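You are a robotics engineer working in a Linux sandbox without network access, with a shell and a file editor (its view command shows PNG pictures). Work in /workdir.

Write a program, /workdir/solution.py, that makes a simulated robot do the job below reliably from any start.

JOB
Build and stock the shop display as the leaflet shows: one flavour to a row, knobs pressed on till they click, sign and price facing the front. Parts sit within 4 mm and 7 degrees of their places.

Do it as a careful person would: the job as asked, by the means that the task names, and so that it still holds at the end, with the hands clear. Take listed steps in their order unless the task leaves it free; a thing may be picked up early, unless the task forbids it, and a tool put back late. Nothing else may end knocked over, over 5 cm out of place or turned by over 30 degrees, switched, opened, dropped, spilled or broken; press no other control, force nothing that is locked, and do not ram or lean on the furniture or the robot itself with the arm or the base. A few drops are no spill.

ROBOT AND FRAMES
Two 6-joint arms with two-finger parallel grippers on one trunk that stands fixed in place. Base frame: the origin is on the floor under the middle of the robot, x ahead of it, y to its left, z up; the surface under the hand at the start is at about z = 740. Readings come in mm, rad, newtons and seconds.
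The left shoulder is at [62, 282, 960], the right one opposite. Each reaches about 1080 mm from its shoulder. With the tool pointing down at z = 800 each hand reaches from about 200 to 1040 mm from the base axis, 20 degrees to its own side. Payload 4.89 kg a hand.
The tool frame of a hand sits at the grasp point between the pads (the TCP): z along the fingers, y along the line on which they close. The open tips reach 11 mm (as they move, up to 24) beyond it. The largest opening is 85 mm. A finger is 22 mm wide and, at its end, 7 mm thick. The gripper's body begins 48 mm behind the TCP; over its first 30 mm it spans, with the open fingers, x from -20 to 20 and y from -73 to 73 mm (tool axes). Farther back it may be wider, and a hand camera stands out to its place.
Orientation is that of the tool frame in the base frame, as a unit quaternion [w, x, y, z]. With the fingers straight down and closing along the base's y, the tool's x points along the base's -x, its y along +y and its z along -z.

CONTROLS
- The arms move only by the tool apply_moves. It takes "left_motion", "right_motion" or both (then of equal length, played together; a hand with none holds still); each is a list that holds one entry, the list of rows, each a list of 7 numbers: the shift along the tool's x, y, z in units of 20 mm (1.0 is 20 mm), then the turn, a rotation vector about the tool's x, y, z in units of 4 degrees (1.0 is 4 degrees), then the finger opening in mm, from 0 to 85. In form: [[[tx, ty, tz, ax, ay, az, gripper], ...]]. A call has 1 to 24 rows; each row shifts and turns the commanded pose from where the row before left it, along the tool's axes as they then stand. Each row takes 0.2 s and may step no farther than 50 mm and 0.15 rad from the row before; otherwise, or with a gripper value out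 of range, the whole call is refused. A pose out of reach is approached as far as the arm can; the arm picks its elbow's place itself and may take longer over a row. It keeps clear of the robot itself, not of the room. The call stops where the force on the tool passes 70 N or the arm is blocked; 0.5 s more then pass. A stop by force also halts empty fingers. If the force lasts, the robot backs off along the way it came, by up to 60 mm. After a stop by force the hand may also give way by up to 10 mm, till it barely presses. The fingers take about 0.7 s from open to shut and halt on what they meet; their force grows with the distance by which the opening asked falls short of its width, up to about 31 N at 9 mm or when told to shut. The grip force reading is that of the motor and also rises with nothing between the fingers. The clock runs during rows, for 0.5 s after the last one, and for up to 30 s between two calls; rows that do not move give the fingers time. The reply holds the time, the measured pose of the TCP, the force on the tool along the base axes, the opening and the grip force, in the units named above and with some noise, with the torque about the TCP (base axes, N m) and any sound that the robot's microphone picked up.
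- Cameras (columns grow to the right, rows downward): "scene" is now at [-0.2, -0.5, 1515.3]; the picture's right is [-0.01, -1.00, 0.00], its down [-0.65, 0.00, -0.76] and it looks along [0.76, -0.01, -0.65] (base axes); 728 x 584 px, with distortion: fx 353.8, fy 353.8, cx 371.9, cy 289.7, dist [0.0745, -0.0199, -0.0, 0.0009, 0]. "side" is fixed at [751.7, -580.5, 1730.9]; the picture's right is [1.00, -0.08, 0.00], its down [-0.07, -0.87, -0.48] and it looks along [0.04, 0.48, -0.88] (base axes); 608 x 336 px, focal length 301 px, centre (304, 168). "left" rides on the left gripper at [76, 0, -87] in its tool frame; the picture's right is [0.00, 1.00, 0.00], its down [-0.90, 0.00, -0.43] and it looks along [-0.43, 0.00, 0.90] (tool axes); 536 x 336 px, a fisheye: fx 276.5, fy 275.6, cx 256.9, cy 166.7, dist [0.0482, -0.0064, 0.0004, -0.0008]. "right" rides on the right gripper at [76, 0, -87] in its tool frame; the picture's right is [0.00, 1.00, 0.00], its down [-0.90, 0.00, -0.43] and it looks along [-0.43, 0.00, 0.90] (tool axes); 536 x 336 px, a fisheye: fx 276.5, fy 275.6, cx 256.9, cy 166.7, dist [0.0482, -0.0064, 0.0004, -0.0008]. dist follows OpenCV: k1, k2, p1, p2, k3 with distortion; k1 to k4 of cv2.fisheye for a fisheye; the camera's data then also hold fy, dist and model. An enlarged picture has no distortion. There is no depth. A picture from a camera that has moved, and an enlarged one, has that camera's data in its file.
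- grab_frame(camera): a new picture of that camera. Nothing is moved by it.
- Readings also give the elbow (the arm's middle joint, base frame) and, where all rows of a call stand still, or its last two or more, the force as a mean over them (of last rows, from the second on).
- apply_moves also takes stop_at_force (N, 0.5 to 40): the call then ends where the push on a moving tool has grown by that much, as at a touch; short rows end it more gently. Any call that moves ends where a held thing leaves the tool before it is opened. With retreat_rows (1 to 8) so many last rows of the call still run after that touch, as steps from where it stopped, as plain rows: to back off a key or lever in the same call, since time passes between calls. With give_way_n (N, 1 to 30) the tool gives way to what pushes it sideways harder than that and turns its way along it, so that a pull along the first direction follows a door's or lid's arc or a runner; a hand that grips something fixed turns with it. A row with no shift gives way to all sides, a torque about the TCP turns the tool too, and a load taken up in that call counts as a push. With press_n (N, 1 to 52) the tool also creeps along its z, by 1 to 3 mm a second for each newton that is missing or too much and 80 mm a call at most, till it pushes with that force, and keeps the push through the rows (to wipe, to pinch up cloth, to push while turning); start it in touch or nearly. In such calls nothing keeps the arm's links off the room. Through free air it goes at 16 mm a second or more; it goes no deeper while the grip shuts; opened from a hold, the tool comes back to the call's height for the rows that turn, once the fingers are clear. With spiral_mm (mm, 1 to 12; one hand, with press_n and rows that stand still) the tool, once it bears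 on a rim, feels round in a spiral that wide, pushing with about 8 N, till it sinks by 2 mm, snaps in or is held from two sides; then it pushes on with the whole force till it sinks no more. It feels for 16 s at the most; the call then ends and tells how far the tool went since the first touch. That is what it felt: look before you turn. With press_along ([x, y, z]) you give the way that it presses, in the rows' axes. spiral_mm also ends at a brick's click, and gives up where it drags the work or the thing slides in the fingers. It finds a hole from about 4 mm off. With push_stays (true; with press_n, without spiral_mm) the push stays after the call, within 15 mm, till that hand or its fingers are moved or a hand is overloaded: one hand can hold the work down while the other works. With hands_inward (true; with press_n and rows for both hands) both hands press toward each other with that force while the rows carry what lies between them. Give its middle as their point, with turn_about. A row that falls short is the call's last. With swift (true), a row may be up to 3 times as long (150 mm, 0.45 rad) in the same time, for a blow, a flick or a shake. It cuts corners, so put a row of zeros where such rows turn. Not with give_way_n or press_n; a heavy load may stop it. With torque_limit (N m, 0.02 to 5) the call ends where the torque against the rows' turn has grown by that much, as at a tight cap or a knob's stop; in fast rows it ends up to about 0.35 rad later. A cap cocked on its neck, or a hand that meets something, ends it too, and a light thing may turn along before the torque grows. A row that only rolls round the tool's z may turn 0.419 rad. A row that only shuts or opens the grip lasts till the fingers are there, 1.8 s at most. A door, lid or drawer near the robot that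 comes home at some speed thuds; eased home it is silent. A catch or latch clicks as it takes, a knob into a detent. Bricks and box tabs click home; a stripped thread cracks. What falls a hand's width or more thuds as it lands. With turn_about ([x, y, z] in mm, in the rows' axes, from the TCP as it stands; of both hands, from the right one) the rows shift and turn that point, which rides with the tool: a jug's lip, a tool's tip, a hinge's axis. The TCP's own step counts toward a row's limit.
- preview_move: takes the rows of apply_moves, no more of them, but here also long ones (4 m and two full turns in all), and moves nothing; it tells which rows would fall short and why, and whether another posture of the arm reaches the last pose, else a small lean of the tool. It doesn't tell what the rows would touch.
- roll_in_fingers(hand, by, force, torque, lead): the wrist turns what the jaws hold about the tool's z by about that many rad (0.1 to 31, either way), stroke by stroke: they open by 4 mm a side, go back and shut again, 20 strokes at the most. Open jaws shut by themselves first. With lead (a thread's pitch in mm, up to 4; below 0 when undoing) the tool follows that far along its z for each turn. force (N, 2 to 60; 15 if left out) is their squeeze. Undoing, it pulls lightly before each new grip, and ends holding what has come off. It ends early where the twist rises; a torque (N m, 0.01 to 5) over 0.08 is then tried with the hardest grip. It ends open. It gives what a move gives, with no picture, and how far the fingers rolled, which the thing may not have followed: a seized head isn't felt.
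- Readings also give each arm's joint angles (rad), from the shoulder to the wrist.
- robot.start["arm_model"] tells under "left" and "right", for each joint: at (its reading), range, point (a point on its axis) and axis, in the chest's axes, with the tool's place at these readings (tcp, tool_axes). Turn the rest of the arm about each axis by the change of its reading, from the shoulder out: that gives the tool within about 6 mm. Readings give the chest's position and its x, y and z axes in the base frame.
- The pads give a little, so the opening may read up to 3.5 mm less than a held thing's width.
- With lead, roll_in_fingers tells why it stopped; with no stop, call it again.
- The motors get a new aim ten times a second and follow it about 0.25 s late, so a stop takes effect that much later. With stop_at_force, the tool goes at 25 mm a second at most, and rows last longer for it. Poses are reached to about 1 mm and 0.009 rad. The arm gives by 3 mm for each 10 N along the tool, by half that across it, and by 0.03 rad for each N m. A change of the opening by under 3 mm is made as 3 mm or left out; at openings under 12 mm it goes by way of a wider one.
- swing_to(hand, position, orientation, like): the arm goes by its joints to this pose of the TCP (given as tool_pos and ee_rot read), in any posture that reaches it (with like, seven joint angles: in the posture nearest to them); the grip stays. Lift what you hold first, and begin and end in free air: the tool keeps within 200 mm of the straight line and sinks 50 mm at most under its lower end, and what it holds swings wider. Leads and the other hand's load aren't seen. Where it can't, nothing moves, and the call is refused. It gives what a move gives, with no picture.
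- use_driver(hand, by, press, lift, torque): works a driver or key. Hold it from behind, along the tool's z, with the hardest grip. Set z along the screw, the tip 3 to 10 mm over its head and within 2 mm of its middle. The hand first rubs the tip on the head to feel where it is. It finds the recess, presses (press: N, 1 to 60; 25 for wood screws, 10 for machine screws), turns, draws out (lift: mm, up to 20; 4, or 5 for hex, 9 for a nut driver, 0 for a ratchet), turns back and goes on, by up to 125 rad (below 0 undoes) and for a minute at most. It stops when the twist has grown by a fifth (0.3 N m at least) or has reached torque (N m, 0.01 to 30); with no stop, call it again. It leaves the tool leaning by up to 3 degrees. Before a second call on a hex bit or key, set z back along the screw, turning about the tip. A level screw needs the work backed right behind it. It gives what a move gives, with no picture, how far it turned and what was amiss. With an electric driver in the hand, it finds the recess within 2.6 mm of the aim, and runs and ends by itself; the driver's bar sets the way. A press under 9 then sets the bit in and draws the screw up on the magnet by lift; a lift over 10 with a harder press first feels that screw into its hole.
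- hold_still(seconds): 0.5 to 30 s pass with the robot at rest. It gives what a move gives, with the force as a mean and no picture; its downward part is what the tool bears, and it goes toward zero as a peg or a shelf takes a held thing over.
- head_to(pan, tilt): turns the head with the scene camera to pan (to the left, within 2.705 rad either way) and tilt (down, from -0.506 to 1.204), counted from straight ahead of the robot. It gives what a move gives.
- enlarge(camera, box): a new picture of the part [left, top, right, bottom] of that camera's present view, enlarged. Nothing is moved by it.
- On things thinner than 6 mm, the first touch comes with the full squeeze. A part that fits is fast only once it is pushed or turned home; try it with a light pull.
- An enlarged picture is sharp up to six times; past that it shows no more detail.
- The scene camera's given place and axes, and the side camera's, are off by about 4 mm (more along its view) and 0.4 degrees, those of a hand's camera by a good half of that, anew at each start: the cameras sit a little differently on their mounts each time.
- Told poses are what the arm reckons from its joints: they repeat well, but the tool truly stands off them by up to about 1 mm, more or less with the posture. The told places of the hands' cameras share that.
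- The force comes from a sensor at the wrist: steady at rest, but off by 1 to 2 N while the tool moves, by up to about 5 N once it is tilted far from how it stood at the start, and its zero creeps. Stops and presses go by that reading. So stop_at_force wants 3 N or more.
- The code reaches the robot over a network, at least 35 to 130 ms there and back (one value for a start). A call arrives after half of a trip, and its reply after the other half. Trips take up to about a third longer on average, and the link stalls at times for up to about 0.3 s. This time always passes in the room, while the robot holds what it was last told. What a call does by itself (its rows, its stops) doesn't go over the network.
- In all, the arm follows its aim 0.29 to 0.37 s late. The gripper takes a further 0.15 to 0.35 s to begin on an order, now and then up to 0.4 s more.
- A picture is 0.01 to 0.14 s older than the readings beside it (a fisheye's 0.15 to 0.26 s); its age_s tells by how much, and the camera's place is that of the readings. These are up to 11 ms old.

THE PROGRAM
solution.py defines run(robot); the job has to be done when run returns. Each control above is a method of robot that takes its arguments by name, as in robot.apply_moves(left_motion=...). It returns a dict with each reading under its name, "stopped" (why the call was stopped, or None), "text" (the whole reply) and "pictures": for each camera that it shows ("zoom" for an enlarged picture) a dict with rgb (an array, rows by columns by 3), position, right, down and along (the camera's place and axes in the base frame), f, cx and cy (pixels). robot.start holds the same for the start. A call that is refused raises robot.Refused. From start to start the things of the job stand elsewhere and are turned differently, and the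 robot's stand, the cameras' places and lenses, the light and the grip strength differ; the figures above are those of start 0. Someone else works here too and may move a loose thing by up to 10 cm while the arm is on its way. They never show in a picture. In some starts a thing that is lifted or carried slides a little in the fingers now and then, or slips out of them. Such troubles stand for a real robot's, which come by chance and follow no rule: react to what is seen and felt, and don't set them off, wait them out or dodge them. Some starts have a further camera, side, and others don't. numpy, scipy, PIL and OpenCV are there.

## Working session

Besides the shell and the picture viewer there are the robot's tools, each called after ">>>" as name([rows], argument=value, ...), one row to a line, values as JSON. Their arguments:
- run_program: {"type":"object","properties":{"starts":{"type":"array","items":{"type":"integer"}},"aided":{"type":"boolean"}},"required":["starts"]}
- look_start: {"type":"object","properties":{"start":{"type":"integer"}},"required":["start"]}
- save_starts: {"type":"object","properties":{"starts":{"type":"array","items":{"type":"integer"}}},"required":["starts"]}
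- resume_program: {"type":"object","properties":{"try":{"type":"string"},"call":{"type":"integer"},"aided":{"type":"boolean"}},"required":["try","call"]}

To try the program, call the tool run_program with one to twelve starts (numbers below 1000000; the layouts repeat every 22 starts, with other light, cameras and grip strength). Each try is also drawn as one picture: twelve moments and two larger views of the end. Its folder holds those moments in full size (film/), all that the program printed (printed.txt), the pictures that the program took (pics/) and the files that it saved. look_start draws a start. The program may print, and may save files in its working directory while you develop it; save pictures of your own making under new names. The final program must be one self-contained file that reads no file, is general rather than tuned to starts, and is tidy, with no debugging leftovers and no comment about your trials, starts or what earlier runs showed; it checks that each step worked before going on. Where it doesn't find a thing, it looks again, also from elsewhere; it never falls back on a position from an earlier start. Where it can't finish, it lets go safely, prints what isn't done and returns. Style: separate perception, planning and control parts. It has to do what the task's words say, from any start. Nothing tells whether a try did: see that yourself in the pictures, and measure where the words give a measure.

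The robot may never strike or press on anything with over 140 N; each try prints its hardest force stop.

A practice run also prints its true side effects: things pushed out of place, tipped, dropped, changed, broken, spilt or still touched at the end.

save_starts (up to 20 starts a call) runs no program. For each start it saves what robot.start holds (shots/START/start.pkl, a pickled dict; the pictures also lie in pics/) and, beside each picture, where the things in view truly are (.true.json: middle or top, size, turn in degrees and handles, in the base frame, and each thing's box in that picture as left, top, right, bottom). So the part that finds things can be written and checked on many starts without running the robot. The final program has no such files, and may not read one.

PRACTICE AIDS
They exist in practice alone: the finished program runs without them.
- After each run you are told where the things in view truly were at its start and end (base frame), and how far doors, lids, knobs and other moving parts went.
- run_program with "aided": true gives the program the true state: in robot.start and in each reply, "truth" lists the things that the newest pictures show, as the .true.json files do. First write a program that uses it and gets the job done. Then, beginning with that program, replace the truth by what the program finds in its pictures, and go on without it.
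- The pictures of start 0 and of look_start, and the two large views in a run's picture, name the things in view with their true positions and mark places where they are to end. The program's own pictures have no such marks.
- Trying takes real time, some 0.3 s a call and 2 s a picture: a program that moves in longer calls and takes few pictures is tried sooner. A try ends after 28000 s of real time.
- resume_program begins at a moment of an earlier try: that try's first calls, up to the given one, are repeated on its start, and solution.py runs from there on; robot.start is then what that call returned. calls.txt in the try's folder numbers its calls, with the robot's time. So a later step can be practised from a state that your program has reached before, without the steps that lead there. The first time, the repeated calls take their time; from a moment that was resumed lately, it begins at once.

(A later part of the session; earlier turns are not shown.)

```bash
cd /workdir && cat src/g_job.py
```

```text
# ======================================================================================
# Control: getting about and looking around
# ======================================================================================

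class Scout:
    """Moves the hands through free air and keeps the knowledge of the table up to date."""

    def __init__(self, robot):
        self.arms = [Arm(robot, name) for name in ("left", "right")]
        self.eyes = Eyes(robot, self.arms)
        self.world = World()
        self.planner = Planner(self.world, self.arms)
        self.dismissed = []  # points that looked odd from afar but held no part
        self.puzzling = []  # points where a part seemed to be but a close look didn't bear it out
        self.vain_surveys = 0

    def move(self, arm, goal):
        path = self.planner.route(arm, arm.command, goal, max(arm.gap, arm.opening), arm.load, arm.hold)
        if path is None:
            raise Trouble(f"no free way for the {arm.name} arm")
        arm.travel(path)

    def park(self, *arms):
        for arm in arms:
            if length((arm.pose - parking_pose(arm))[:3, 3]) > 20:
                self.move(arm, parking_pose(arm))

    def go(self, arm, goal):
        """Takes an arm, with what it holds, to a pose, once the other is out of the way."""
        self.park(*(other for other in self.arms if other is not arm))
        self.move(arm, goal)

    def arms_by_nearness(self, point):
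        return sorted(self.arms, key=lambda arm: length(arm.shoulder - point))

    def look_at(self, arm, target, distance, yaw=0.0):
        """A view of a point from a hand, at about that distance, or None if the hand can't get there."""
        for tool in (viewpoint(arm, target, distance + more, yaw) for more in (0, 45, 90)):
            if tool is not None and hand_gaps(arm, tool[None], FULL_OPENING, self.planner.obstacles())[0] > 20:
                self.go(arm, tool)
                arm.set_fingers(FULL_OPENING)
                return self.eyes.from_hand(arm)
        return None

    def look_around(self, target, distance):
        """Close views of a point from two sides, as far as the hands get there."""
        views = []
        for arm, yaw in itertools.product(self.arms_by_nearness(target), (-55, 55, 0, -110, 110)):
            if len(views) < 2:
                views += filter(None, [self.look_at(arm, target, distance, yaw * DEG)])
        return views

    def face_mark(self, thing, distance):
        """A view of a part from the side that its mark faces, or None."""
        target, options = thing.middle(), []
        for arm, yaw in itertools.product(self.arms_by_nearness(target), sorted(range(-150, 151, 30), key=abs)):
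            if (tool := viewpoint(arm, target, distance, yaw * DEG)) is not None:
                options.append((thing.kind.mark.facing(thing.pose, (tool @ CAMERA_IN_TOOL)[:3, 3]), arm, yaw * DEG))
        return first_of(self.look_at(arm, target, distance, yaw)
                        for facing, arm, yaw in sorted(options, key=lambda option: -option[0]) if facing > 0.5)

    def identify(self, point, kinds, instead_of=None):
        """Looks at a point from close by and takes note of the part that lies there; tells if there is one."""
        world, size = self.world, max(kind.size.max() for kind in kinds)
        head_view = self.eyes.from_head(point + (60 + size / 2) * lattice((-1, 1), (-1, 1), (0, 0.5)))
        views = self.look_around(point, 210 + 0.4 * size)
        world.things, hints = world.others(instead_of), [instead_of.pose] if instead_of else []
        options = [world.identify(views, head_view, point, kind, hints) for kind in kinds if views]
        _, thing = max(options, key=lambda option: option[0], default=(0, None))
        note("identified", *((thing.kind.name, "up %.2f" % thing.pose[2, 2], thing.middle()) if thing else (None, point)))  #D
        if thing is None:
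            return False
        world.things.append(thing)
        self.planner.moved_aside += [thing] * self.planner.moved_aside.count(instead_of)
        if (mark := thing.kind.mark) and max(mark.facing(thing.pose, view.eye) for view in views) < 0.7:
            if view := self.face_mark(thing, 230):
                world.check_side(view, thing)
        return True

    def inspect(self, thing):
        """Makes sure which way up and round a part is; one that turns up at one spot again is taken as it seems."""
        if any(length(thing.middle() - point) < 10 for point in self.puzzling):
            thing.sure = True
        elif not self.identify(thing.middle(), [thing.kind], thing):
            self.world.upset = True
            self.puzzling.append(thing.middle())
            raise Trouble(f"the {thing.kind.name} is not seen from close by")

    def sweep(self):
        """Views of the table from the hands, one after another, for as long as parts are missing."""
        middle = self.world.table.mean(0)
        for (x, yaw), y in itertools.product(((100, 0), (-170, 0), (160, 70), (-60, -70)), (0, -330, 330)):
            target = np.r_[middle + (x, y), TABLE]
            arm = self.arms_by_nearness(target)[0]
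            if self.world.missing() and (view := self.look_at(arm, target, 380, yaw * DEG)):
                yield view

    def find_base(self, overview):
        """Finds the base and, roughly, the parts around it."""
        world = self.world
        world.things, world.table = [], find_table(overview)
        if seen := sight_base(overview, world.table):
            world.things.append(Thing(BASE, on_table(seen.pose)))
            self.eyes.line_up(overview, seen.pose, world.base.pose)
        for view in itertools.chain([overview], self.sweep()):
            world.find_missing(view)
            if world.base:
                return world.base
        raise Trouble("the base is not to be seen")

    def calibrate(self):
        """Tunes the cameras on the base, and finds the table and the parts."""
        self.park(*self.arms)
        overview = self.eyes.overview()
        base = self.find_base(overview)
        views = [view for arm, yaw in itertools.product(self.arms, (-60, 0, 60))
                 if (view := self.look_at(arm, base.middle(), 300, yaw * DEG))]
        if not self.eyes.calibrate(base, overview, views):
            raise Trouble("the cameras don't agree on the base")
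        self.world.things, self.world.table = [base], find_table(overview)
        for view in [overview] + views:
            self.world.find_missing(view)

    def lost_kinds(self):
        return [kind for kind in self.world.missing() if kind in PARTS]

    def track_down(self, view):
        """Takes a close look at what a view leaves unexplained, as long as parts are missing."""
        for _ in range(4):
            points = [point for point in self.world.strays(view)
                      if all(length((point - other)[:2]) > 25 for other in self.dismissed)] if self.lost_kinds() else []
            if not points:
                return
            self.world.upset = True
            if not self.identify(points[0], self.lost_kinds()):
                self.dismissed.append(points[0])

    def survey(self):
        """Looks over the table from the head and, as long as parts are missing, from the hands."""
        world = self.world
        self.park(*self.arms)
        view = self.eyes.overview()
        if not world.display_stands(view) and not world.find_display(view):
            raise Trouble("the display is not to be seen")
        world.check_loose(view)
        self.track_down(view)
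        place = world.next_place()
        if world.upset and place and place.kind in self.lost_kinds():
            self.identify(transform(world.goal(place), place.kind.middle), [place.kind])
        for view in self.sweep():
            world.check_loose(view)
            self.track_down(view)
        if self.lost_kinds():
            self.dismissed, self.vain_surveys = [], self.vain_surveys + 1
        else:
            world.upset, self.vain_surveys = False, 0


# ======================================================================================
# Control: handling the parts
# ======================================================================================

class Handler:
    """Picks parts up, and puts them down or into their places."""

    def __init__(self, scout):
        self.scout, self.eyes, self.world, self.planner = scout, scout.eyes, scout.world, scout.planner

    def check_target(self, arm, thing, tolerance):
        """Whether a look from the hand shows a part where it was expected, or None if it doesn't tell."""
        expected = thing.pose
        if thing.kind is SIGN:
            span = thing.middle() + lattice((-200, 200), (-200, 200), (-60, 60))
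            self.world.check_loose(self.eyes.from_head(span), thing)
            if np.all(np.less(misfit(SIGN, thing.pose, expected), (4, DEG))):
                thing.pose = expected
        view, from_head = self.eyes.from_hand(arm), thing.pose
        if thing.kind is BASE:
            seen = self.world.fit_display([view])
            self.world.check_loose(view)
        else:
            seen = thing in self.world.check_loose(view, thing) or (thing in self.world.things and None)
        if thing.kind is SIGN and thing.upright:  # its ends are out of the hand's view
            thing.pose = thing.pose @ shift((inverse(thing.pose) @ from_head)[0, 3])
        distance, angle = misfit(thing.kind, thing.pose, expected)
        return seen and bool(distance < tolerance and angle < 12 * DEG)

    def grasp(self, transfer):
        """Closes the fingers on a part; returns its pose in the tool's frame."""
        arm, thing, grip = transfer.arm, transfer.thing, transfer.grip
        name, lift = thing.kind.name, lift_height(thing.kind)
        relative = inverse(thing.pose) @ transfer.start
        opening = arm.opening = min(grip.width + transfer.spare_opening, FULL_OPENING)
        self.scout.go(arm, raised(transfer.start @ grip.tool, lift))
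        if self.check_target(arm, thing, 12) is False:
            raise Trouble(f"the {name} is not where it was")
        tool = thing.pose @ relative @ grip.tool
        if hand_gaps(arm, tool[None], opening, self.planner.obstacles(thing))[0] < 0.3:
            raise Trouble(f"no room to take the {name}")
        arm.settle(raised(tool, lift), tolerance=1.0, tries=1)
        if arm.feel_down(lift - 2, 7.0, 5.0) or self.check_target(arm, thing, 3.5) is False:
            arm.rise(tool[2, 3] + lift - arm.pose[2, 3])
            self.check_target(arm, thing, 0)
            raise Trouble(f"the {name} has moved")
        arm.settle(thing.pose @ relative @ grip.tool, tolerance=0.7, tries=2)
        hold = inverse(arm.pose) @ thing.pose @ relative
        arm.set_fingers(0)
        note("gripped", name, arm.gap, hold[:3, 3] - inverse(grip.tool)[:3, 3])  #D
        if not grip.width - 5 < arm.gap < grip.width + 3:
            arm.set_fingers(opening)
            arm.rise(lift)
            if thing.kind is not BASE:
                self.world.forget(thing, fallen=True)
            raise Trouble(f"the fingers missed the {name}")
        return shift(y=-transform(hold @ grip.tool, EZ * 15)[1]) @ hold

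    def pick(self, transfer):
        self.planner.tried.append((transfer.arm, transfer.grip))
        transfer.arm.take(transfer.thing, self.grasp(transfer))
        self.planner.tried.clear()
        self.world.held = transfer.thing
        transfer.arm.rise(lift_height(transfer.thing.kind))

    def check_hold(self, arm, views):
        """Finds how the part sits in the fingers."""
        arm.load.pose = arm.pose @ arm.firm_hold
        seen, slid = self.world.fit_held(views, arm.pose)
        if not seen:
            raise Trouble(f"the {arm.load.kind.name} is not seen in the fingers")
        arm.hold = inverse(arm.pose) @ arm.load.pose
        if slid:
            arm.firm_hold = arm.hold

    def release(self, arm):
        lift = lift_height(arm.load.kind)
        self.world.held = None
        arm.let_go(arm.load_width + RELEASE_GAP)
        arm.rise(lift, 10.0)

    def put_down(self, transfer):
        """Stands the held part on the table."""
        arm, thing, lift = transfer.arm, transfer.thing, lift_height(transfer.thing.kind)
        self.scout.go(arm, raised(transfer.end @ transfer.grip.tool, lift))
        if self.world.fit_held([self.eyes.from_hand(arm)], arm.pose)[0]:
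            arm.hold = inverse(arm.pose) @ thing.pose
        arm.settle(raised(transfer.end, lift - 10) @ inverse(arm.hold), tolerance=1.0, tries=1)
        if not arm.feel_down(lift - 18, 8.0, 5.0):
            arm.feel_down(20, 5.0, 2.0)
        self.release(arm)
        thing.pose = shift(*(thing.pose - transfer.end)[:2, 3]) @ transfer.end
        thing.sure = transfer.start[2, 2] > 0.8 and thing.upright
        if not self.check_target(arm, thing, 12) and thing in self.world.things:
            thing.sure = False

    def views_of(self, arm, kind):
        """The hand's view and, for the long parts, the head's as well."""
        if kind not in (SHELF, SIGN):
            return [self.eyes.from_hand(arm)]
        span = self.world.display_span(150 if kind is SHELF else 250)
        return [self.eyes.from_hand(arm, 215), self.eyes.from_head(span)]

    def align(self, arm, place, twist, height):
        """Looks, and brings the held part to a height above its place; returns how far off it was."""
        world = self.world
        views = self.views_of(arm, place.kind)
        if not world.fit_display(views) and not world.find_display(views[0]):
            raise Trouble("the display is not where it was")
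        world.fit_seated(views, [support.thing for support in place.supports])
        self.check_hold(arm, views)
        goal = world.goal(place) @ twist
        ends = np.outer((-PEG_X, PEG_X) if place.kind in (SHELF, SIGN) else (0,), EX)
        off = length(transform(raised(goal, height), ends) - transform(arm.load.pose, ends)).max()
        above = arm.load.pose[2, 3] - goal[2, 3]
        if length((goal - arm.load.pose)[:2, 3]) > 12:
            self.scout.move(arm, raised(goal @ inverse(arm.hold), max(above, lift_height(place.kind))))
            return off
        if above > height + 5:
            arm.glide(raised(goal, above) @ inverse(arm.load.pose), 10.0)
            if arm.feel_down(above - height, 8.0, 5.0):
                arm.rise(8)
                return off
        arm.settle(raised(goal, height) @ inverse(arm.hold), transform(arm.hold, ends))
        return off

    def insert(self, arm, place, twist):
        """Lowers the held part into its place till it rests there."""
        hover, tight = place.depth + 4, place.kind is KNOB
        for attempt in range(4):
            for _ in range(4):
                if self.align(arm, place, twist, hover) < 2.5:
                    break
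            level = self.world.goal(place)[2, 3]
            arm.feel_down(hover + 6, 6.0, 2.0)
            short = arm.load.pose[2, 3] - level
            note("insert", place.name, short, arm.force)  #D
            if 2.5 < short < hover and (attempt or tight):
                arm.press_down(9.0, spiral_mm=4.0)
                short = arm.load.pose[2, 3] - level
                note("spiral", short)  #D
            if -3 < short < (4 if attempt or tight else 2.5):
                return
            arm.rise(max(hover - short, 5))
        raise Trouble(f"the {place.name} doesn't go in")

    def push_knob(self, arm, knob, stance):
        """Presses a knob home with the tips of the shut fingers."""
        tool = turn(swing(stance[:3, 2], -EZ), stance[:3, 3]) @ stance
        if arm.slack(raised(tool[None], LIFT))[0] < 5:
            tool = stance.copy()
        tool[:3, 3] = transform(knob.pose, EZ * KNOB.size[2]) - tool[:3, 2] * tip_reach(0)
        self.scout.go(arm, raised(tool, 50))
        arm.set_fingers(0)
        if arm.feel_down(60, 6.0, 4.0):
            arm.press_down(45.0)
        note("push", arm.heard_click)  #D
        arm.rise(LIFT)
        arm.set_fingers(FULL_OPENING / 2)

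    def check_seat(self, arm, thing, expected):
        """Finds where a part has come to rest, from more sides if in doubt; tells whether it was seen."""
        views = self.views_of(arm, thing.kind)
        self.world.fit_display(views)
        thing.pose = expected
        seen, sure = self.world.fit_placed(views, thing)
        if not sure:
            thing.pose = expected
            views = self.scout.look_around(thing.middle(), 230 + 0.4 * thing.kind.size.max())
            seen, _ = self.world.fit_placed(self.world.lined_up(views), thing)
        return seen

    def fit(self, transfer, place):
        """Takes a part to its place and checks that it sits there."""
        arm, thing, world = transfer.arm, transfer.thing, self.world
        twist = inverse(world.goal(place)) @ transfer.end
        self.pick(transfer)
        self.scout.go(arm, raised(world.goal(place) @ twist @ transfer.grip.tool, lift_height(thing.kind)))
        arm.heard_click = False
        self.insert(arm, place, twist)
        if place.kind is KNOB:
            arm.press_down(32.0)
            note("press", arm.heard_click, arm.load.pose[2, 3] - world.goal(place)[2, 3], arm.force)  #D
        self.release(arm)
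        seen = self.check_seat(arm, thing, world.goal(place) @ twist)
        if place.kind is KNOB and seen and not arm.heard_click and length((thing.pose - world.goal(place))[:2, 3]) < 3:
            self.push_knob(arm, thing, transfer.end @ transfer.grip.tool)
            seen = self.check_seat(arm, thing, world.goal(place) @ twist)
        if place.kind is KNOB and arm.heard_click:
            thing.pose, place.clicked = world.goal(place), True
        elif not seen:
            world.forget(thing, fallen=True)
            raise Trouble(f"the {place.name} is not seen in its place")
        elif not world.in_place(thing, place):
            raise Trouble(f"the {place.name} doesn't sit right")
        place.thing = thing

    def slide_base(self, transfer):
        """Pinches the base between two pockets and draws it over the table."""
        arm, world = transfer.arm, self.world
        self.grasp(transfer)
        hold = inverse(arm.pose) @ world.base.pose
        track = self.planner.base_track(transfer.end) @ inverse(world.base.pose) @ arm.command
        rows = along_path([arm.coordinates(pose) for pose in track], 5.0, 0.025)
        arm.play(tool_poses(rows), rest=2, stop_at_force=20.0)
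        world.move_display(arm.pose @ hold)
        arm.set_fingers(transfer.grip.width + transfer.spare_opening)
        arm.rise(LIFT)
        view = self.eyes.from_hand(arm)
        if not world.fit_display([view], 10.0) and not world.find_display(view):
            raise Trouble("the base is not where it was drawn")

    def free_hand(self, arm, right_here):
        """After a trouble: stands what the hand still holds on a free spot or right here, or notes that it is lost."""
        thing, arm.load = arm.load, None
        arm.play([], rest=6)
        if arm.gap > 3:
            arm.take(thing, arm.hold)
            arm.rise(max(TABLE + 170 - arm.pose[2, 3], 10))
            if not right_here and (transfer := self.planner.drop_off(arm)):
                self.put_down(transfer)
                return
            arm.feel_down(arm.pose[2, 3] - TABLE, 5.0, 5.0)
            self.release(arm)
        else:
            self.world.held = None
            arm.rise(25)
        self.world.forget(thing, fallen=True)


# ======================================================================================
# Control: the job
# ======================================================================================

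class Job:
    """Carries out the leaflet's steps in their order, and takes up the thread after a trouble."""

    PATIENCE = 30  # moves that may pass without one more part in its place

    def __init__(self, robot):
        self.scout = Scout(robot)
        self.handler = Handler(self.scout)
        self.setbacks, self.last_setback = (Trouble, robot.Refused, ValueError, cv2.error), None
        self.arms, self.world, self.planner = self.scout.arms, self.scout.world, self.scout.planner
        self.calibrated = self.checked = False
        self.base_goal = None

    def put_aside(self, transfer):
        self.handler.pick(transfer)
        self.handler.put_down(transfer)
        self.planner.moved_aside.append(transfer.thing)

    def base_is_handy(self):
        pose = self.world.base.pose
        if self.base_goal is not None and misfit(BASE, pose, self.base_goal)[0] < 15:
            return misfit(BASE, pose, self.base_goal)[1] < 5 * DEG
        return self.planner.stretch(pose[None])[0] < 1 and abs(wrap(yaw_of(pose) + np.pi / 2)) < 12 * DEG

    def set_out_base(self):
        """One move toward having the base within reach and facing the robot."""
        planner = self.planner
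        goal = self.base_goal = planner.base_goal()
        note("base goal", goal[:2, 3], yaw_of(goal) / DEG)  #D
        in_the_way = planner.in_the_way(goal)
        if in_the_way:
            room = [BASE.solids[0].moved(pose) for pose in planner.base_track(goal)]
            transfer = first_of(planner.clear_away(thing, room) for thing in in_the_way)
            if transfer is None:
                raise Trouble("no room can be made for the base")
            self.put_aside(transfer)
        elif transfer := planner.base_grip(goal):
            self.handler.slide_base(transfer)

    def fill(self, place):
        """One move toward filling a place."""
        world, kind = self.world, place.kind
        if not world.loose(kind):
            raise Trouble(f"no {kind.name} is to be found")
        transfer, final = self.planner.next_transfer(place)
        if transfer is None:
            for thing in world.loose(kind):
                thing.sure = False
            self.planner.moved_aside.clear()
            raise Trouble(f"no way to get at the {kind.name}")
        note("plan", place.name, final, transfer.thing.kind.name, transfer.arm.name, transfer.cost, transfer.arm.coordinates(transfer.end @ transfer.grip.tool)[3:] / DEG)  #D
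        if final:
            self.handler.fit(transfer, place)
        else:
            self.put_aside(transfer)

    def check_display(self):
        """Looks the finished display over, and reopens the places whose parts don't sit right."""
        world = self.world
        self.scout.park(*self.arms)
        front = self.scout.eyes.from_head(world.display_span())
        views = self.scout.look_around(transform(world.base.pose, (0, 0, 60)), 340)
        world.fit_display(views + [front])
        world.lined_up(views)
        carrying = [support for place in world.places for support in place.supports]
        for place in world.places:
            thing, expected = place.thing, place.thing.pose
            if place in carrying or place.clicked:
                continue
            if not world.fit_placed(views, thing)[1]:
                thing.pose = expected
                if not world.fit_placed(world.lined_up(self.scout.look_around(thing.middle(), 250)), thing)[0]:
                    world.forget(thing, fallen=True)
                    continue
            if place.kind in (SIGN, PRICE):
                world.check_side(front, thing)
            if not world.in_place(thing, place):
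                place.thing = None
        self.checked = all(place.thing for place in world.places)

    def next_move(self):
        world = self.world
        place = world.next_place()
        unsure = [thing for thing in world.loose(*PARTS) if not thing.sure]
        if not self.calibrated:
            self.scout.calibrate()
            self.calibrated = True
            if world.missing():
                self.scout.survey()
        elif place is None:
            self.check_display()
        elif unsure:
            self.scout.inspect(unsure[0])
        elif place.kind is not KNOB and (landed := world.landed_in(place)):
            place.thing = landed
        elif transfer := self.planner.tidy_up():
            note("plan tidy False", transfer.thing.kind.name, transfer.arm.name, transfer.cost, transfer.start[:3, 2], transfer.end[:3, 2], transfer.end[:3, 3])  #D
            self.put_aside(transfer)
        elif not self.base_is_handy() and not any(thing.kind in TUBS for thing in world.fitted()):
            self.set_out_base()
        else:
            self.fill(place)

    def free_hands(self, troubles):
        for arm in self.arms:
            if arm.load:
                self.handler.free_hand(arm, right_here=troubles > 3)

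    def recover(self, troubles):
        self.free_hands(troubles)
        for arm in self.arms:
            if troubles > 1 and arm.pose[2, 3] < TABLE + 200:
                arm.rise(30)
        if self.calibrated and (troubles > 1 or self.world.missing()):
            self.scout.survey()

    def attempt(self, action, *arguments):
        """Carries out an action; tells whether it went without trouble."""
        try:
            action(*arguments)
        except self.setbacks as setback:
            note("TROUBLE", setback, "" if isinstance(setback, Trouble) else __import__("traceback").format_exc())  #D
            self.last_setback = setback
            return False
        return True

    def work(self):
        most, idle, troubles = 0, 0, 0
        while not self.checked and idle < self.PATIENCE and self.scout.vain_surveys < 4:
            ready = not troubles or self.attempt(self.recover, troubles)
            troubles = 0 if ready and self.attempt(self.next_move) else troubles + 1
            fitted = len(self.world.fitted())
            most, idle = max(most, fitted), 0 if fitted > most else idle + 1

    def finish(self):
        """Lets go, clears the hands away and prints whatever isn't done."""
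        reason = self.last_setback
        for troubles in range(2, 6):
            if self.attempt(self.free_hands, troubles) and self.attempt(self.scout.park, *self.arms):
                break
        places = self.world.places
        undone = [place.name + " not in its place" for place in places if not place.thing]
        undone += [place.name + " not heard to click" for place in places
                   if place.kind is KNOB and place.thing and not place.clicked]
        if undone or not self.checked:
            print("Not done:", ", ".join(undone) or "the last check", f"(last trouble: {reason})")
        else:
            print("The display is built and stocked.")


def run(robot):
    job = Job(robot)
    start_notes(job)  #D
    job.work()
    job.finish()
```

```bash
cd /workdir && cat src/d_perception.py
```

```text
# ======================================================================================
# Perception: colours
# ======================================================================================

# Logs of red over green, of blue over green and of brightness, each relative to the table.
PALETTE = {"table": (0.0, 0.0, -0.1), "white": (0.15, -0.15, 0.2), "print": (0.13, -0.45, 0.1),
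           "wood": (0.31, -0.41, -0.05), "yellow": (0.35, -1.15, 0.0), "orange": (0.71, -0.85, -0.15),
           "red": (1.02, -0.23, -0.35), "brown": (0.48, -0.38, -0.7), "green": (0.11, -0.51, -0.88),
           "blue": (-0.15, 0.37, -0.55), "black": (0.16, -0.12, -0.9)}
SHADED = {"white": "table", "orange": "brown", "red": "brown", "brown": "black", "green": "black", "blue": "black"}
COLOUR_SPREAD = np.array([0.06, 0.1, 0.35], np.float32)


def colour_features(rgb):
    red, green, blue = np.moveaxis(cv2.GaussianBlur(rgb.astype(np.float32), (0, 0), 0.7) + 8, -1, 0)
    return np.log(np.stack([red / green, blue / green, red + green + blue], -1))


def table_tone(features, known=None):
    """The table's colour in a picture: near a known tone or, for a start, that of the bluest large patch."""
    pixels = features[::3, ::3].reshape(-1, 3)
    if known is None:
        lit = pixels[pixels[:, 2] > np.median(pixels[:, 2]) - 0.4]
        known = np.median(lit[np.argsort(lit[:, 0] - lit[:, 1])[:len(lit) // 6]], 0)
    alike = (length((pixels - known)[:, :2]) < 0.06) & (pixels[:, 2] > known[2] - 0.7)
    return np.median(pixels[alike], 0) if alike.mean() > 0.08 else known


class View:
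    """A picture without distortion, with the camera's pose and the solids in the way."""

    def __init__(self, camera, rgb, pose, focal, centre, blockers=(), tone=None):
        self.camera, self.rgb, self.pose = camera, rgb, pose
        self.focal, self.centre = focal, np.asarray(centre, float)
        self.blockers = blockers
        self.features = colour_features(rgb)
        self.tone = table_tone(self.features, tone)

    @property
    def eye(self):
        return self.pose[:3, 3]

    @cached_property
    def chances(self):
        """For each colour of the palette, how likely each pixel is to have it."""
        relative = (self.features - self.tone) / COLOUR_SPREAD
        fits = {}
        for name, colour in PALETTE.items():
            gap = relative - np.float32(colour) / COLOUR_SPREAD
            fits[name] = (1 + np.einsum("ijk,ijk->ij", gap, gap) / 4) ** -4
        total = sum(fits.values())
        return {name: fit / total for name, fit in fits.items()}

    @cached_property
    def smooth(self):
        return cv2.GaussianBlur(self.rgb.astype(np.float32), (0, 0), 0.8)

    def chance(self, colours, leniency=0.0):
        """How likely each pixel is to have one of the colours or, leniently, their shaded look."""
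        shades = {SHADED.get(colour, colour) for colour in colours} - set(colours) if leniency else ()
        return (sum(self.chances[colour] for colour in colours)
                + leniency * sum(self.chances[shade] for shade in shades))

    def project(self, points):
        local = (points - self.eye) @ self.pose[:3, :3]
        return local[..., :2] * self.focal / np.maximum(local[..., 2:], 1.0) + self.centre

    def rays(self, pixels):
        return np.c_[(pixels - self.centre) / self.focal, np.ones(len(pixels))] @ self.pose[:3, :3].T

    def on_level(self, pixels, height):
        rays = self.rays(pixels)
        return self.eye + rays * (height - self.eye[2]) / np.minimum(rays[:, 2:], -0.05)

    def shows(self, pixels, margin=0):
        height, width = self.rgb.shape[:2]
        return np.all((pixels >= margin) & (pixels < np.array([width, height]) - 1 - margin), -1)

    def hull(self, *point_sets):
        """Mask of the pixels inside the outline of any of the sets of points."""
        mask = np.zeros(self.rgb.shape[:2], np.uint8)
        for points in point_sets:
            if ((points - self.eye) @ self.pose[:3, 2]).min() > 5:
                cv2.fillConvexPoly(mask, cv2.convexHull(np.round(self.project(points)).astype(np.int32)), 1)
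        return mask > 0

    def outline(self, solids, grow=0.0):
        return self.hull(*[solid.grown(grow).corners() for solid in solids])

    def accounted_for(self, thing):
        """Mask of the pixels where a thing is expected and its colours show."""
        kind = thing.kind
        mask = self.outline(thing.solids(), 2.5)
        if mask.any() and not kind.contents:
            colours = {colour for solid in (kind.solids[0], *kind.labels) for colour in solid.colours}
            mask &= (self.chance(colours, 0.5) > 0.25) | self.outline(thing.solids()[1:] * (kind is not LEAFLET), 1.5)
        return mask


def stitch(views):
    """One view from several enlargements of the same camera's present view."""
    focal = min(view.focal for view in views)
    spans = [(np.array([[0, 0], view.rgb.shape[1::-1]]) - view.centre) * focal / view.focal for view in views]
    low, high = np.min(spans, (0, 1)), np.max(spans, (0, 1))
    size = tuple(int(side) for side in high - low)
    canvas = np.zeros(size[::-1] + (3,), np.uint8)
    for view in views:
        scale = focal / view.focal
        warp = np.c_[np.eye(2) * scale, -low - view.centre * scale]
        cv2.warpAffine(view.rgb, warp, size, canvas, cv2.INTER_LINEAR, cv2.BORDER_TRANSPARENT)
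    first = views[0]
    return View(first.camera, canvas, first.pose, focal, -low, first.blockers, first.tone)


def find_table(view):
    """Corners of the table top, from the largest patch of its colour."""
    mask = (view.chances["table"] > 0.6) & ~view.outline(view.blockers, 15)
    mask = cv2.morphologyEx(mask.astype(np.uint8), cv2.MORPH_OPEN, np.ones((5, 5), np.uint8))
    contour = max(cv2.findContours(mask, cv2.RETR_EXTERNAL, cv2.CHAIN_APPROX_NONE)[0], key=cv2.contourArea)
    points = view.on_level(contour[:, 0], TABLE)[:, :2]
    return cv2.boxPoints(cv2.minAreaRect(points.astype(np.float32))).astype(float)


def inside_by(polygon, points):
    """How far each point lies inside a convex polygon."""
    sides = unit(np.roll(polygon, -1, 0) - polygon)
    normals = np.c_[-sides[:, 1], sides[:, 0]]
    normals *= np.sign(dot(normals, polygon.mean(0) - polygon))[:, None]
    return (points[..., :2] @ normals.T - dot(normals, polygon)).min(-1)


# ======================================================================================
# Perception: finding parts by their colours
# ======================================================================================

def surface_samples(solid, count, random):
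    """Points spread over a solid's faces, a little in from their edges, and their normals."""
    half = solid.half
    inner = np.maximum(half - 1.5 - max(solid.fillets) / 2, 0.5 * half)
    areas = np.array([half[1] * half[2], half[0] * half[2], half[0] * half[1]])
    axes = random.choice(3, count, p=areas / areas.sum())
    normals = np.eye(3)[axes] * random.choice((-1, 1), (count, 1))
    points = random.uniform(-1, 1, (count, 3))
    if solid.round:
        outward = unit(random.normal(size=(count, 3)) * (1, 1, 0))
        points[:, :2] = outward[:, :2] * np.sqrt(random.uniform(size=(count, 1)))
        normals = np.where(axes[:, None] < 2, outward, normals)
        points[axes < 2, :2] = 0
    else:
        points *= 1 - np.abs(normals)
    points = np.where(np.abs(normals) == 1, 0, points) * inner + normals * half
    return transform(solid.pose, points), normals @ solid.pose[:3, :3].T


def palettes_of(kind):
    return sorted({solid.colours for solid in (*kind.solids, *kind.labels, *kind.contents) if solid.colours})


@lru_cache(maxsize=None)
def pattern_of(kind, upright):
    """Points on a kind's surface with their normals, and the palette to expect at each."""
    random = np.random.default_rng(0)
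    coloured = [solid for solid in (*kind.solids, *(() if upright else kind.contents)) if solid.colours]
    shares = np.array([np.sqrt(solid.half @ np.roll(solid.half, 1)) for solid in coloured])
    palettes, rows = palettes_of(kind), []
    for solid, share in zip(coloured, shares / shares.sum()):
        points, normals = surface_samples(solid, int(500 * share), random)
        layers = np.full(len(points), palettes.index(solid.colours))
        for label in kind.labels:
            layers[label.distance(points) < 0.05] = palettes.index(label.colours)
        neighbours = coloured if solid in kind.contents else kind.solids
        exposed = [other.distance(points) > 0.5 for other in neighbours if other is not solid]
        sunk = points - normals * (1 - np.abs(normals[:, 2:])) * min(2.0, 0.25 * solid.half.min())
        rows.append(np.c_[sunk, normals, layers][np.all(exposed + [layers >= 0], 0)])
    rows = random.permutation(np.vstack(rows))
    return rows[:, :3], rows[:, 3:6], rows[:, 6].astype(int)


@dataclass
class Match:
    """A pose, how well the colours bear it out (-1 to 1), and the share of the thing in view."""
    pose: np.ndarray
    score: float
    share: float

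    @property
    def good(self):
        return self.share > 0.4 and self.score > max(0.25, 0.42 * self.share)


class Matcher:
    """Rates poses of one kind by the colours in a view, but for covered pixels and places behind screens."""

    def __init__(self, view, kind, covered, screens=()):
        self.view, self.kind, self.screens = view, kind, screens
        unknown = covered | (view.rgb.max(-1) == 0)
        votes = [np.where(unknown, 0, 2 * view.chance(colours, 0.35) - 1) for colours in palettes_of(kind)]
        self.votes = np.pad(np.array(votes, np.float32), ((0, 0), (1, 1), (1, 1)))
        self.main_colour = (view.chance(kind.solids[0].colours) > 0.6) & ~unknown

    def rate(self, poses, count=None):
        """For each pose: votes for it less those against, votes cast, and votes possible."""
        points, normals, layers = (part[:count] for part in pattern_of(self.kind, poses[0, 2, 2] > 0.8))
        points, normals = transform(poses, points), normals @ np.swapaxes(poses[:, :3, :3], 1, 2)
        weights = np.maximum(dot(normals, unit(self.view.eye - points)) - 0.1, 0)
        limits = np.array(self.votes.shape[:0:-1]) - 1
        pixels = np.clip(self.view.project(points) + 1.5, 0, limits).astype(int)
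        votes = self.votes[layers, pixels[..., 1], pixels[..., 0]]
        return dot(weights, votes), dot(weights, votes != 0), weights.sum(1) + 1e-6

    def promising(self, points, radius):
        """Whether enough of the kind's main colour shows around each point."""
        sums = cv2.integral(self.main_colour.astype(np.uint8))
        scale = self.view.focal / length(points - self.view.eye)
        pixels, limits = self.view.project(points), self.main_colour.shape[::-1]
        (left, top), (right, bottom) = (np.clip(pixels + side * radius * scale[:, None], 0, limits).astype(int).T
                                        for side in (-1, 1))
        found = sums[bottom, right] + sums[top, left] - sums[top, right] - sums[bottom, left]
        return found / scale ** 2 > 0.5 * np.prod(np.sort(self.kind.solids[0].half)[::2])

    def best_of(self, spots, rest, keep):
        """The best few rows of x, y and yaw, sifted with more and more of the pattern."""
        for count in (16, 60, None):
            scores = np.concatenate([self.rate(resting(part, rest), count)[0]
                                     for part in np.array_split(spots, len(spots) // 20000 + 1)])
            order = np.argsort(-scores)[:max(len(spots) // 12, 150) if count else keep]
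            spots = spots[order]
        return spots

    def polish(self, spot, rest, step, yaw_step):
        for scale in (1, 1, 0.5, 0.5, 0.25, 0.25):
            offsets = lattice((-step, 0, step), (-step, 0, step), np.unique((-yaw_step, 0, yaw_step)))
            spots = spot + offsets * scale
            scores = self.rate(resting(spots, rest))[0]
            spot = spots[scores > scores.max() - 0.3].mean(0)
        return spot

    def search(self, region, rest=np.eye(4)):
        """The best match with its middle inside a convex region."""
        size = np.ptp(transform(rest, self.kind.corners), axis=0)
        period = self.kind.period if rest[2, 2] ** 2 > 0.9 else 2 * np.pi
        step = np.clip(np.sqrt(size[0] * size[1]) / 9, 4, 16)
        yaw_step = min(1.6 * step / size[:2].max(), 0.3) if period else 0
        xs, ys = (np.arange(low, high, step) for low, high in zip(region.min(0), region.max(0)))
        places = lattice(xs, ys)
        middles = np.c_[places, np.full(len(places), TABLE + transform(rest, self.kind.middle)[2])]
        worthwhile = self.promising(middles, 0.6 * size.max()) | bool(self.kind.contents and rest[2, 2] < -0.5)
        screened = hidden(self.screens, self.view.eye, middles, 8.0)
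        places = places[(inside_by(region, places) > 0) & worthwhile & ~screened]
        if not len(places):
            return Match(None, -1.0, 0.0)
        yaws = np.arange(0, period, yaw_step) if period else np.zeros(1)
        spots = np.c_[np.repeat(places, len(yaws), 0), np.tile(yaws, len(places))]
        spots = self.best_of(spots, rest, 5)
        if period > np.pi:
            spots = np.vstack([spots, spots + (0, 0, np.pi)])
        poses = resting(np.array([self.polish(spot, rest, step / 2, yaw_step / 2) for spot in spots]), rest)
        return self.judge(poses[np.argmax(self.rate(poses)[0])])

    def near(self, pose):
        """The best match within a few mm of a pose."""
        rest = rest_of(pose)
        spot = self.polish(np.r_[pose[:2, 3], 0], rest, 3.0, 4 / self.kind.size.max() if self.kind.period else 0.0)
        return self.judge(resting(spot[None], rest)[0])

    def judge(self, pose):
        net, cast, possible = np.ravel(self.rate(pose[None]))
        return Match(pose, net / possible, cast / possible)


def mark_shows(views, thing):
    """Up to 1 where the views show a thing's mark where its pose has it, down to -1 where they don't."""
    mark, total = thing.kind.mark, 0.0
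    for view in views if mark else ():
        marked, plain = (sample(view.smooth, view.project(transform(thing.pose, points))[None])[0].mean(0) + 4
                         for points in (mark.points, mark.plain))
        total += mark.facing(thing.pose, view.eye) * np.clip(10 * np.log(marked / plain) @ mark.contrast - 1, -1, 1)
    return total / len(views)


def appearance(matchers, pose):
    """How well the colours in several views bear out a pose, from -1 to 1; one half where nothing of it shows."""
    matches = [matcher.judge(pose) for matcher in matchers]
    return (sum(match.score for match in matches) + 0.1) / (sum(match.share for match in matches) + 0.2)


def tumble(matchers, pose):
    """The pose near a given one, at any height and tilt, that the colours in several views bear out best."""
    random, middle = np.random.default_rng(0), matchers[0].kind.middle
    doubt = np.r_[np.full(3, 7.0), np.full(3, min(0.3, 22 / matchers[0].kind.size.max()))]
    for scale in (1, 0.8, 0.6, 0.4, 0.25):
        steps = random.normal(size=(300, 6)) * doubt * scale
        frame = make_pose(transform(pose, middle))
        poses = frame @ small_motion(np.vstack([np.zeros(6), steps])) @ inverse(frame) @ pose
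        rates = np.array([matcher.rate(poses, 150) for matcher in matchers])
        best = np.argsort(-(rates[:, 0] / rates[:, 2]).sum(0)[1:])[:15]
        pose = frame @ small_motion(steps[best].mean(0)) @ inverse(frame) @ pose
    return pose


# ======================================================================================
# Perception: exact poses from edges
# ======================================================================================

SWELL_DOUBT = 0.6  # pixels by which blur may make all outlines look larger or smaller


def edge_rows(solid, step):
    """Points along a solid's edges, each edge being a tube as thick as its fillet.

    A row holds the point on the tube's axis, the tangent, the normals of the two faces
    that meet there, the tube's radius and the widths of the two faces.
    """
    half, rows = solid.half, []

    def add(points, tangents, first, second, radius, widths=(1e3, 1e3)):
        rows.append(np.column_stack((*np.broadcast_arrays(points, tangents, first, second),
                                     np.tile((radius, *widths), (len(points), 1)))))

    if solid.round:
        outward = ring(max(12, int(2 * np.pi * half[0] / step)))
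        for end, fillet in zip((-EZ, EZ), solid.fillets):
            add(outward * (half[0] - fillet) + end * (half[2] - fillet), np.cross(EZ, outward),
                outward, end, fillet)
        axis = spread(half[2] - max(solid.fillets) - 1, step)[:, None] * EZ
        for tangent in (EZ, -EZ):
            add(axis, tangent, 0.0, 0.0, half[0])
    else:
        fillet = solid.fillets[0]
        for axis in range(3):
            tangent, across, up = np.roll(np.eye(3), -axis, 0)
            along = spread(half[axis] - 1.5, step)[:, None] * tangent
            for first, second in itertools.product((across, -across), (up, -up)):
                add(along + (first + second) * (half - fillet), tangent, first, second, fillet,
                    (2 * half @ up, 2 * half @ across))
    rows = np.vstack(rows)
    rows[:, 3:12] = (rows[:, 3:12].reshape(-1, 3) @ solid.pose[:3, :3].T).reshape(-1, 9)
    rows[:, :3] = transform(solid.pose, rows[:, :3])
    return rows


@lru_cache(maxsize=None)
def edges_of(kind):
    """Edge rows of a kind: for each solid, and for the rim of each hollow."""
    step = np.clip(kind.size.max() / 40, 0.8, 4)
    flush = tuple(label.colours[0] for label in kind.labels if label.half[0] == kind.solids[0].half[0])
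    groups = [(edge_rows(solid, step), solid.colours + flush * (solid is kind.solids[0]), False)
              for solid in kind.solids]
    for hollow in kind.hollows:
        rows = edge_rows(hollow, step)
        on_top = np.maximum(rows[:, 8], rows[:, 11]) > 0.9
        groups.append((rows[on_top], hollow.colours, True))
    return groups


def visible_edges(rows, rim, eye):
    """Edge points seen from the eye, their normals across the line of sight, and which are outlines."""
    points, tangents, first, second = rows[:, :12].reshape(-1, 4, 3).transpose(1, 0, 2)
    toward = unit(eye - points)
    normals = unit(np.cross(tangents, toward))
    mantle = length(first) < 0.5
    facing = np.stack([dot(first, toward), dot(second, toward)])
    if rim:
        sides = np.where(first[:, 2:] > 0.9, second, first)
        return points, -normals * np.sign(dot(normals, sides))[:, None], toward[:, 2] > 0.2, np.zeros_like(mantle)
    crease = facing.min(0) > 0.1
    outline = mantle | (facing.prod(0) < 0)
    lit = np.where((facing[0] > facing[1])[:, None], first, second)
    normals *= np.where(mantle | (dot(normals, np.where(crease[:, None], lit, first + second)) > 0), 1, -1)[:, None]
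    sine = np.where(mantle, rows[:, 12] / length(np.cross(eye - points, tangents)), 0)[:, None]
    normals = normals * np.sqrt(1 - np.minimum(sine, 1) ** 2) + np.cross(normals, tangents) * sine
    bulge = np.where(crease[:, None], unit(first + second), normals)
    end_on = (np.abs(dot(tangents, toward)) > 0.985) | (sine[:, 0] > 0.8)
    apparent = facing * rows[:, 13:].T
    sliver = np.any((apparent > 0.7) & (apparent < 3.5), 0)  # its two edges could be mistaken for each other
    usable = (outline | (crease & (rows[:, 12] < 1.2))) & ~end_on & ~sliver
    return points + bulge * rows[:, 12:13], normals, usable, outline


def sample(image, pixels):
    return cv2.remap(image, pixels.astype(np.float32), None, cv2.INTER_LINEAR, borderMode=cv2.BORDER_REPLICATE)


def seek_edges(view, points, normals, outline, colours, rim, reach):
    """How far along its normal each edge point is seen, in mm, the size of a pixel, and a weight."""
    pixels = view.project(points)
    across = view.project(points + 0.1 * normals) - pixels
    sideways = view.project(points + 0.1 * np.cross(normals, unit(points - view.eye))) - pixels
    direction = unit(sideways)[:, ::-1] * (1, -1)
    direction *= np.sign(dot(direction, across))[:, None]
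    pixel_size = 0.1 / dot(direction, across)
    step = np.maximum(reach / pixel_size, 2.5) / 16
    steps = np.arange(-17, 18)
    line = pixels[:, None] + (step[:, None] * steps)[..., None] * direction[:, None]
    nudge = (np.maximum(step, 0.8)[:, None] * direction)[:, None]
    change = sample(view.smooth, line + nudge) - sample(view.smooth, line - nudge)
    contrast = np.maximum(-change.sum(-1) / 1.7, 0) if rim else length(change)
    merit = np.sqrt(contrast) * (1 - 0.6 * (steps / 17) ** 2)
    if colours:
        chance, aside = view.chance(colours, 0.6), (2.5 * direction)[:, None]
        within, beyond = sample(chance, line - aside), sample(chance, line + aside)
        merit *= (0.1 + within) * np.where(outline[:, None], 1 - 0.6 * beyond, 0.3 + 0.7 * beyond)
    peaks = (contrast[:, 1:-1] >= contrast[:, :-2]) & (contrast[:, 1:-1] > contrast[:, 2:])
    merit = merit[:, 1:-1] * peaks
    best, index = merit.argmax(1) + 1, np.arange(len(points))
    before, peak, after = (contrast[index, best + k] for k in (-1, 0, 1))
    between = np.clip(0.5 * (after - before) / np.maximum(2 * peak - before - after, 1e-6), -0.5, 0.5)
    weight = np.clip(merit.max(1) / 2.5 - 0.3, 0, 1)
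    return (steps[best] + between) * step * pixel_size, pixel_size, weight


def measure_edges(view, thing, others, reach):
    """Rows of point, normal, offset, pixel size and weight for a thing's edges that are in view."""
    eye, found = transform(inverse(thing.pose), view.eye), []
    for part, (rows, _, rim) in enumerate(edges_of(thing.kind)):
        points, normals, usable, outline = visible_edges(rows, rim, eye)
        siblings = [solid for k, solid in enumerate(thing.kind.solids) if solid.colours and k != part]
        siblings += thing.kind.contents * (part == 0 and not thing.upright)
        usable &= ~hidden(siblings, eye, points + 1.5 * unit(eye - points), -0.3)
        points, normals = transform(thing.pose, points), normals @ thing.pose[:3, :3].T
        usable &= view.shows(view.project(points), 5)
        found.append(np.c_[points, normals, outline, np.full(len(points), part)][usable])
    found = np.vstack(found)
    probes = found[:, :3] + 1.5 * unit(view.eye - found[:, :3])
    found = found[~(hidden(others, view.eye, probes, 0.3) | hidden(view.blockers, view.eye, probes, 1.0))]
    result = [np.zeros((0, 10))]
    for part, (_, colours, rim) in enumerate(edges_of(thing.kind)):
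        rows = found[found[:, 7] == part]
        if len(rows):
            seen = seek_edges(view, rows[:, :3], rows[:, 3:6], rows[:, 6] > 0, colours, rim, reach)
            result.append(np.column_stack((rows[:, :6],) + seen + (rows[:, 7],)))
    return np.vstack(result)


def sensitivity(frame, points, normals):
    """How far each point moves along its normal with a small motion of a frame."""
    points, normals = transform(inverse(frame), points), normals @ frame[:3, :3]
    return np.c_[normals, np.cross(points, normals)]


@dataclass(eq=False)
class Unknown:
    """Things that move as one, and how far they may be off along and about a frame's axes."""
    things: list
    frame: np.ndarray
    doubt: tuple
    agreement: float = 0.0
    count: int = 0

    @property
    def borne_out(self):
        return self.count >= 20 and self.agreement > 0.45

    def move(self, step):
        motion = self.frame @ small_motion(step) @ inverse(self.frame)
        for thing in self.things:
            thing.pose = motion @ thing.pose
        self.frame = motion @ self.frame


def fit_edges(views, unknowns, things, reach=5.0, cameras=None):
    """Moves the unknowns till their edges lie on those in the views.

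    The things are all that may stand in the way.  cameras gives, by name, the doubt in
    the mounting of each camera that is to be fitted as well.
    """
    cameras = cameras or {}
    doubts = np.r_[np.ravel([unknown.doubt for unknown in unknowns] + list(cameras.values())), SWELL_DOUBT]
    columns = {key: slice(6 * k, 6 * k + 6) for k, key in enumerate(list(unknowns) + list(cameras))}
    total = np.zeros(len(doubts))
    for reach in np.maximum(reach * np.array([1, 0.8, 0.55, 0.35, 0.22, 0.15, 0.15]), 0.7):
        blocks = []
        for unknown in unknowns:
            agreeing = []
            for view in views:
                rows = np.vstack([measure_edges(view, thing, opaque_solids(things, thing), reach)
                                  for thing in unknown.things])
                offsets, pixel_sizes, weights = rows[:, 6:9].T
                slopes = np.zeros((len(rows), len(doubts)))
                slopes[:, columns[unknown]] = sensitivity(unknown.frame, rows[:, :3], rows[:, 3:6])
                if view.camera in cameras:
                    slopes[:, columns[view.camera]] = -sensitivity(view.pose, rows[:, :3], rows[:, 3:6])
                slopes[:, -1] = pixel_sizes
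                noise = np.hypot(0.4 * pixel_sizes, 0.12)
                trust = weights / noise ** 2 * min(1.0, 40 / max(weights.sum(), 1))
                blocks.append(np.c_[slopes, offsets, trust, np.maximum(1.5 * noise, 0.2 * reach)])
                agreeing.append((np.abs(offsets) < 3 * noise) & (weights > 0.2))
            agreeing = np.concatenate(agreeing)
            unknown.count, unknown.agreement = len(agreeing), agreeing.sum() / max(len(agreeing), 1)
        step = robust_step(np.vstack(blocks), doubts, total)
        total[:-1] += step[:-1]
        for unknown in unknowns:
            unknown.move(step[columns[unknown]])
        for view in views:
            if view.camera in cameras:
                view.pose = view.pose @ small_motion(step[columns[view.camera]])


def opaque_solids(things, but):
    return [solid for thing in things if thing is not but for solid in thing.solids() if solid.colours]


def robust_step(rows, doubts, so_far):
    """Least squares step for rows of slopes, offset, trust and scale, with outliers played down."""
    slopes, (offsets, trust, scales) = rows[:, :-3], rows[:, -3:].T
    step = np.zeros(len(doubts))
    for widening in (4, 2, 1, 1):
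        weights = trust / (1 + ((offsets - slopes @ step) / (widening * scales)) ** 2)
        step = np.linalg.solve(slopes.T @ (slopes * weights[:, None]) + np.diag(doubts ** -2.0),
                               slopes.T @ (weights * offsets) - so_far / doubts ** 2)
    return step
```

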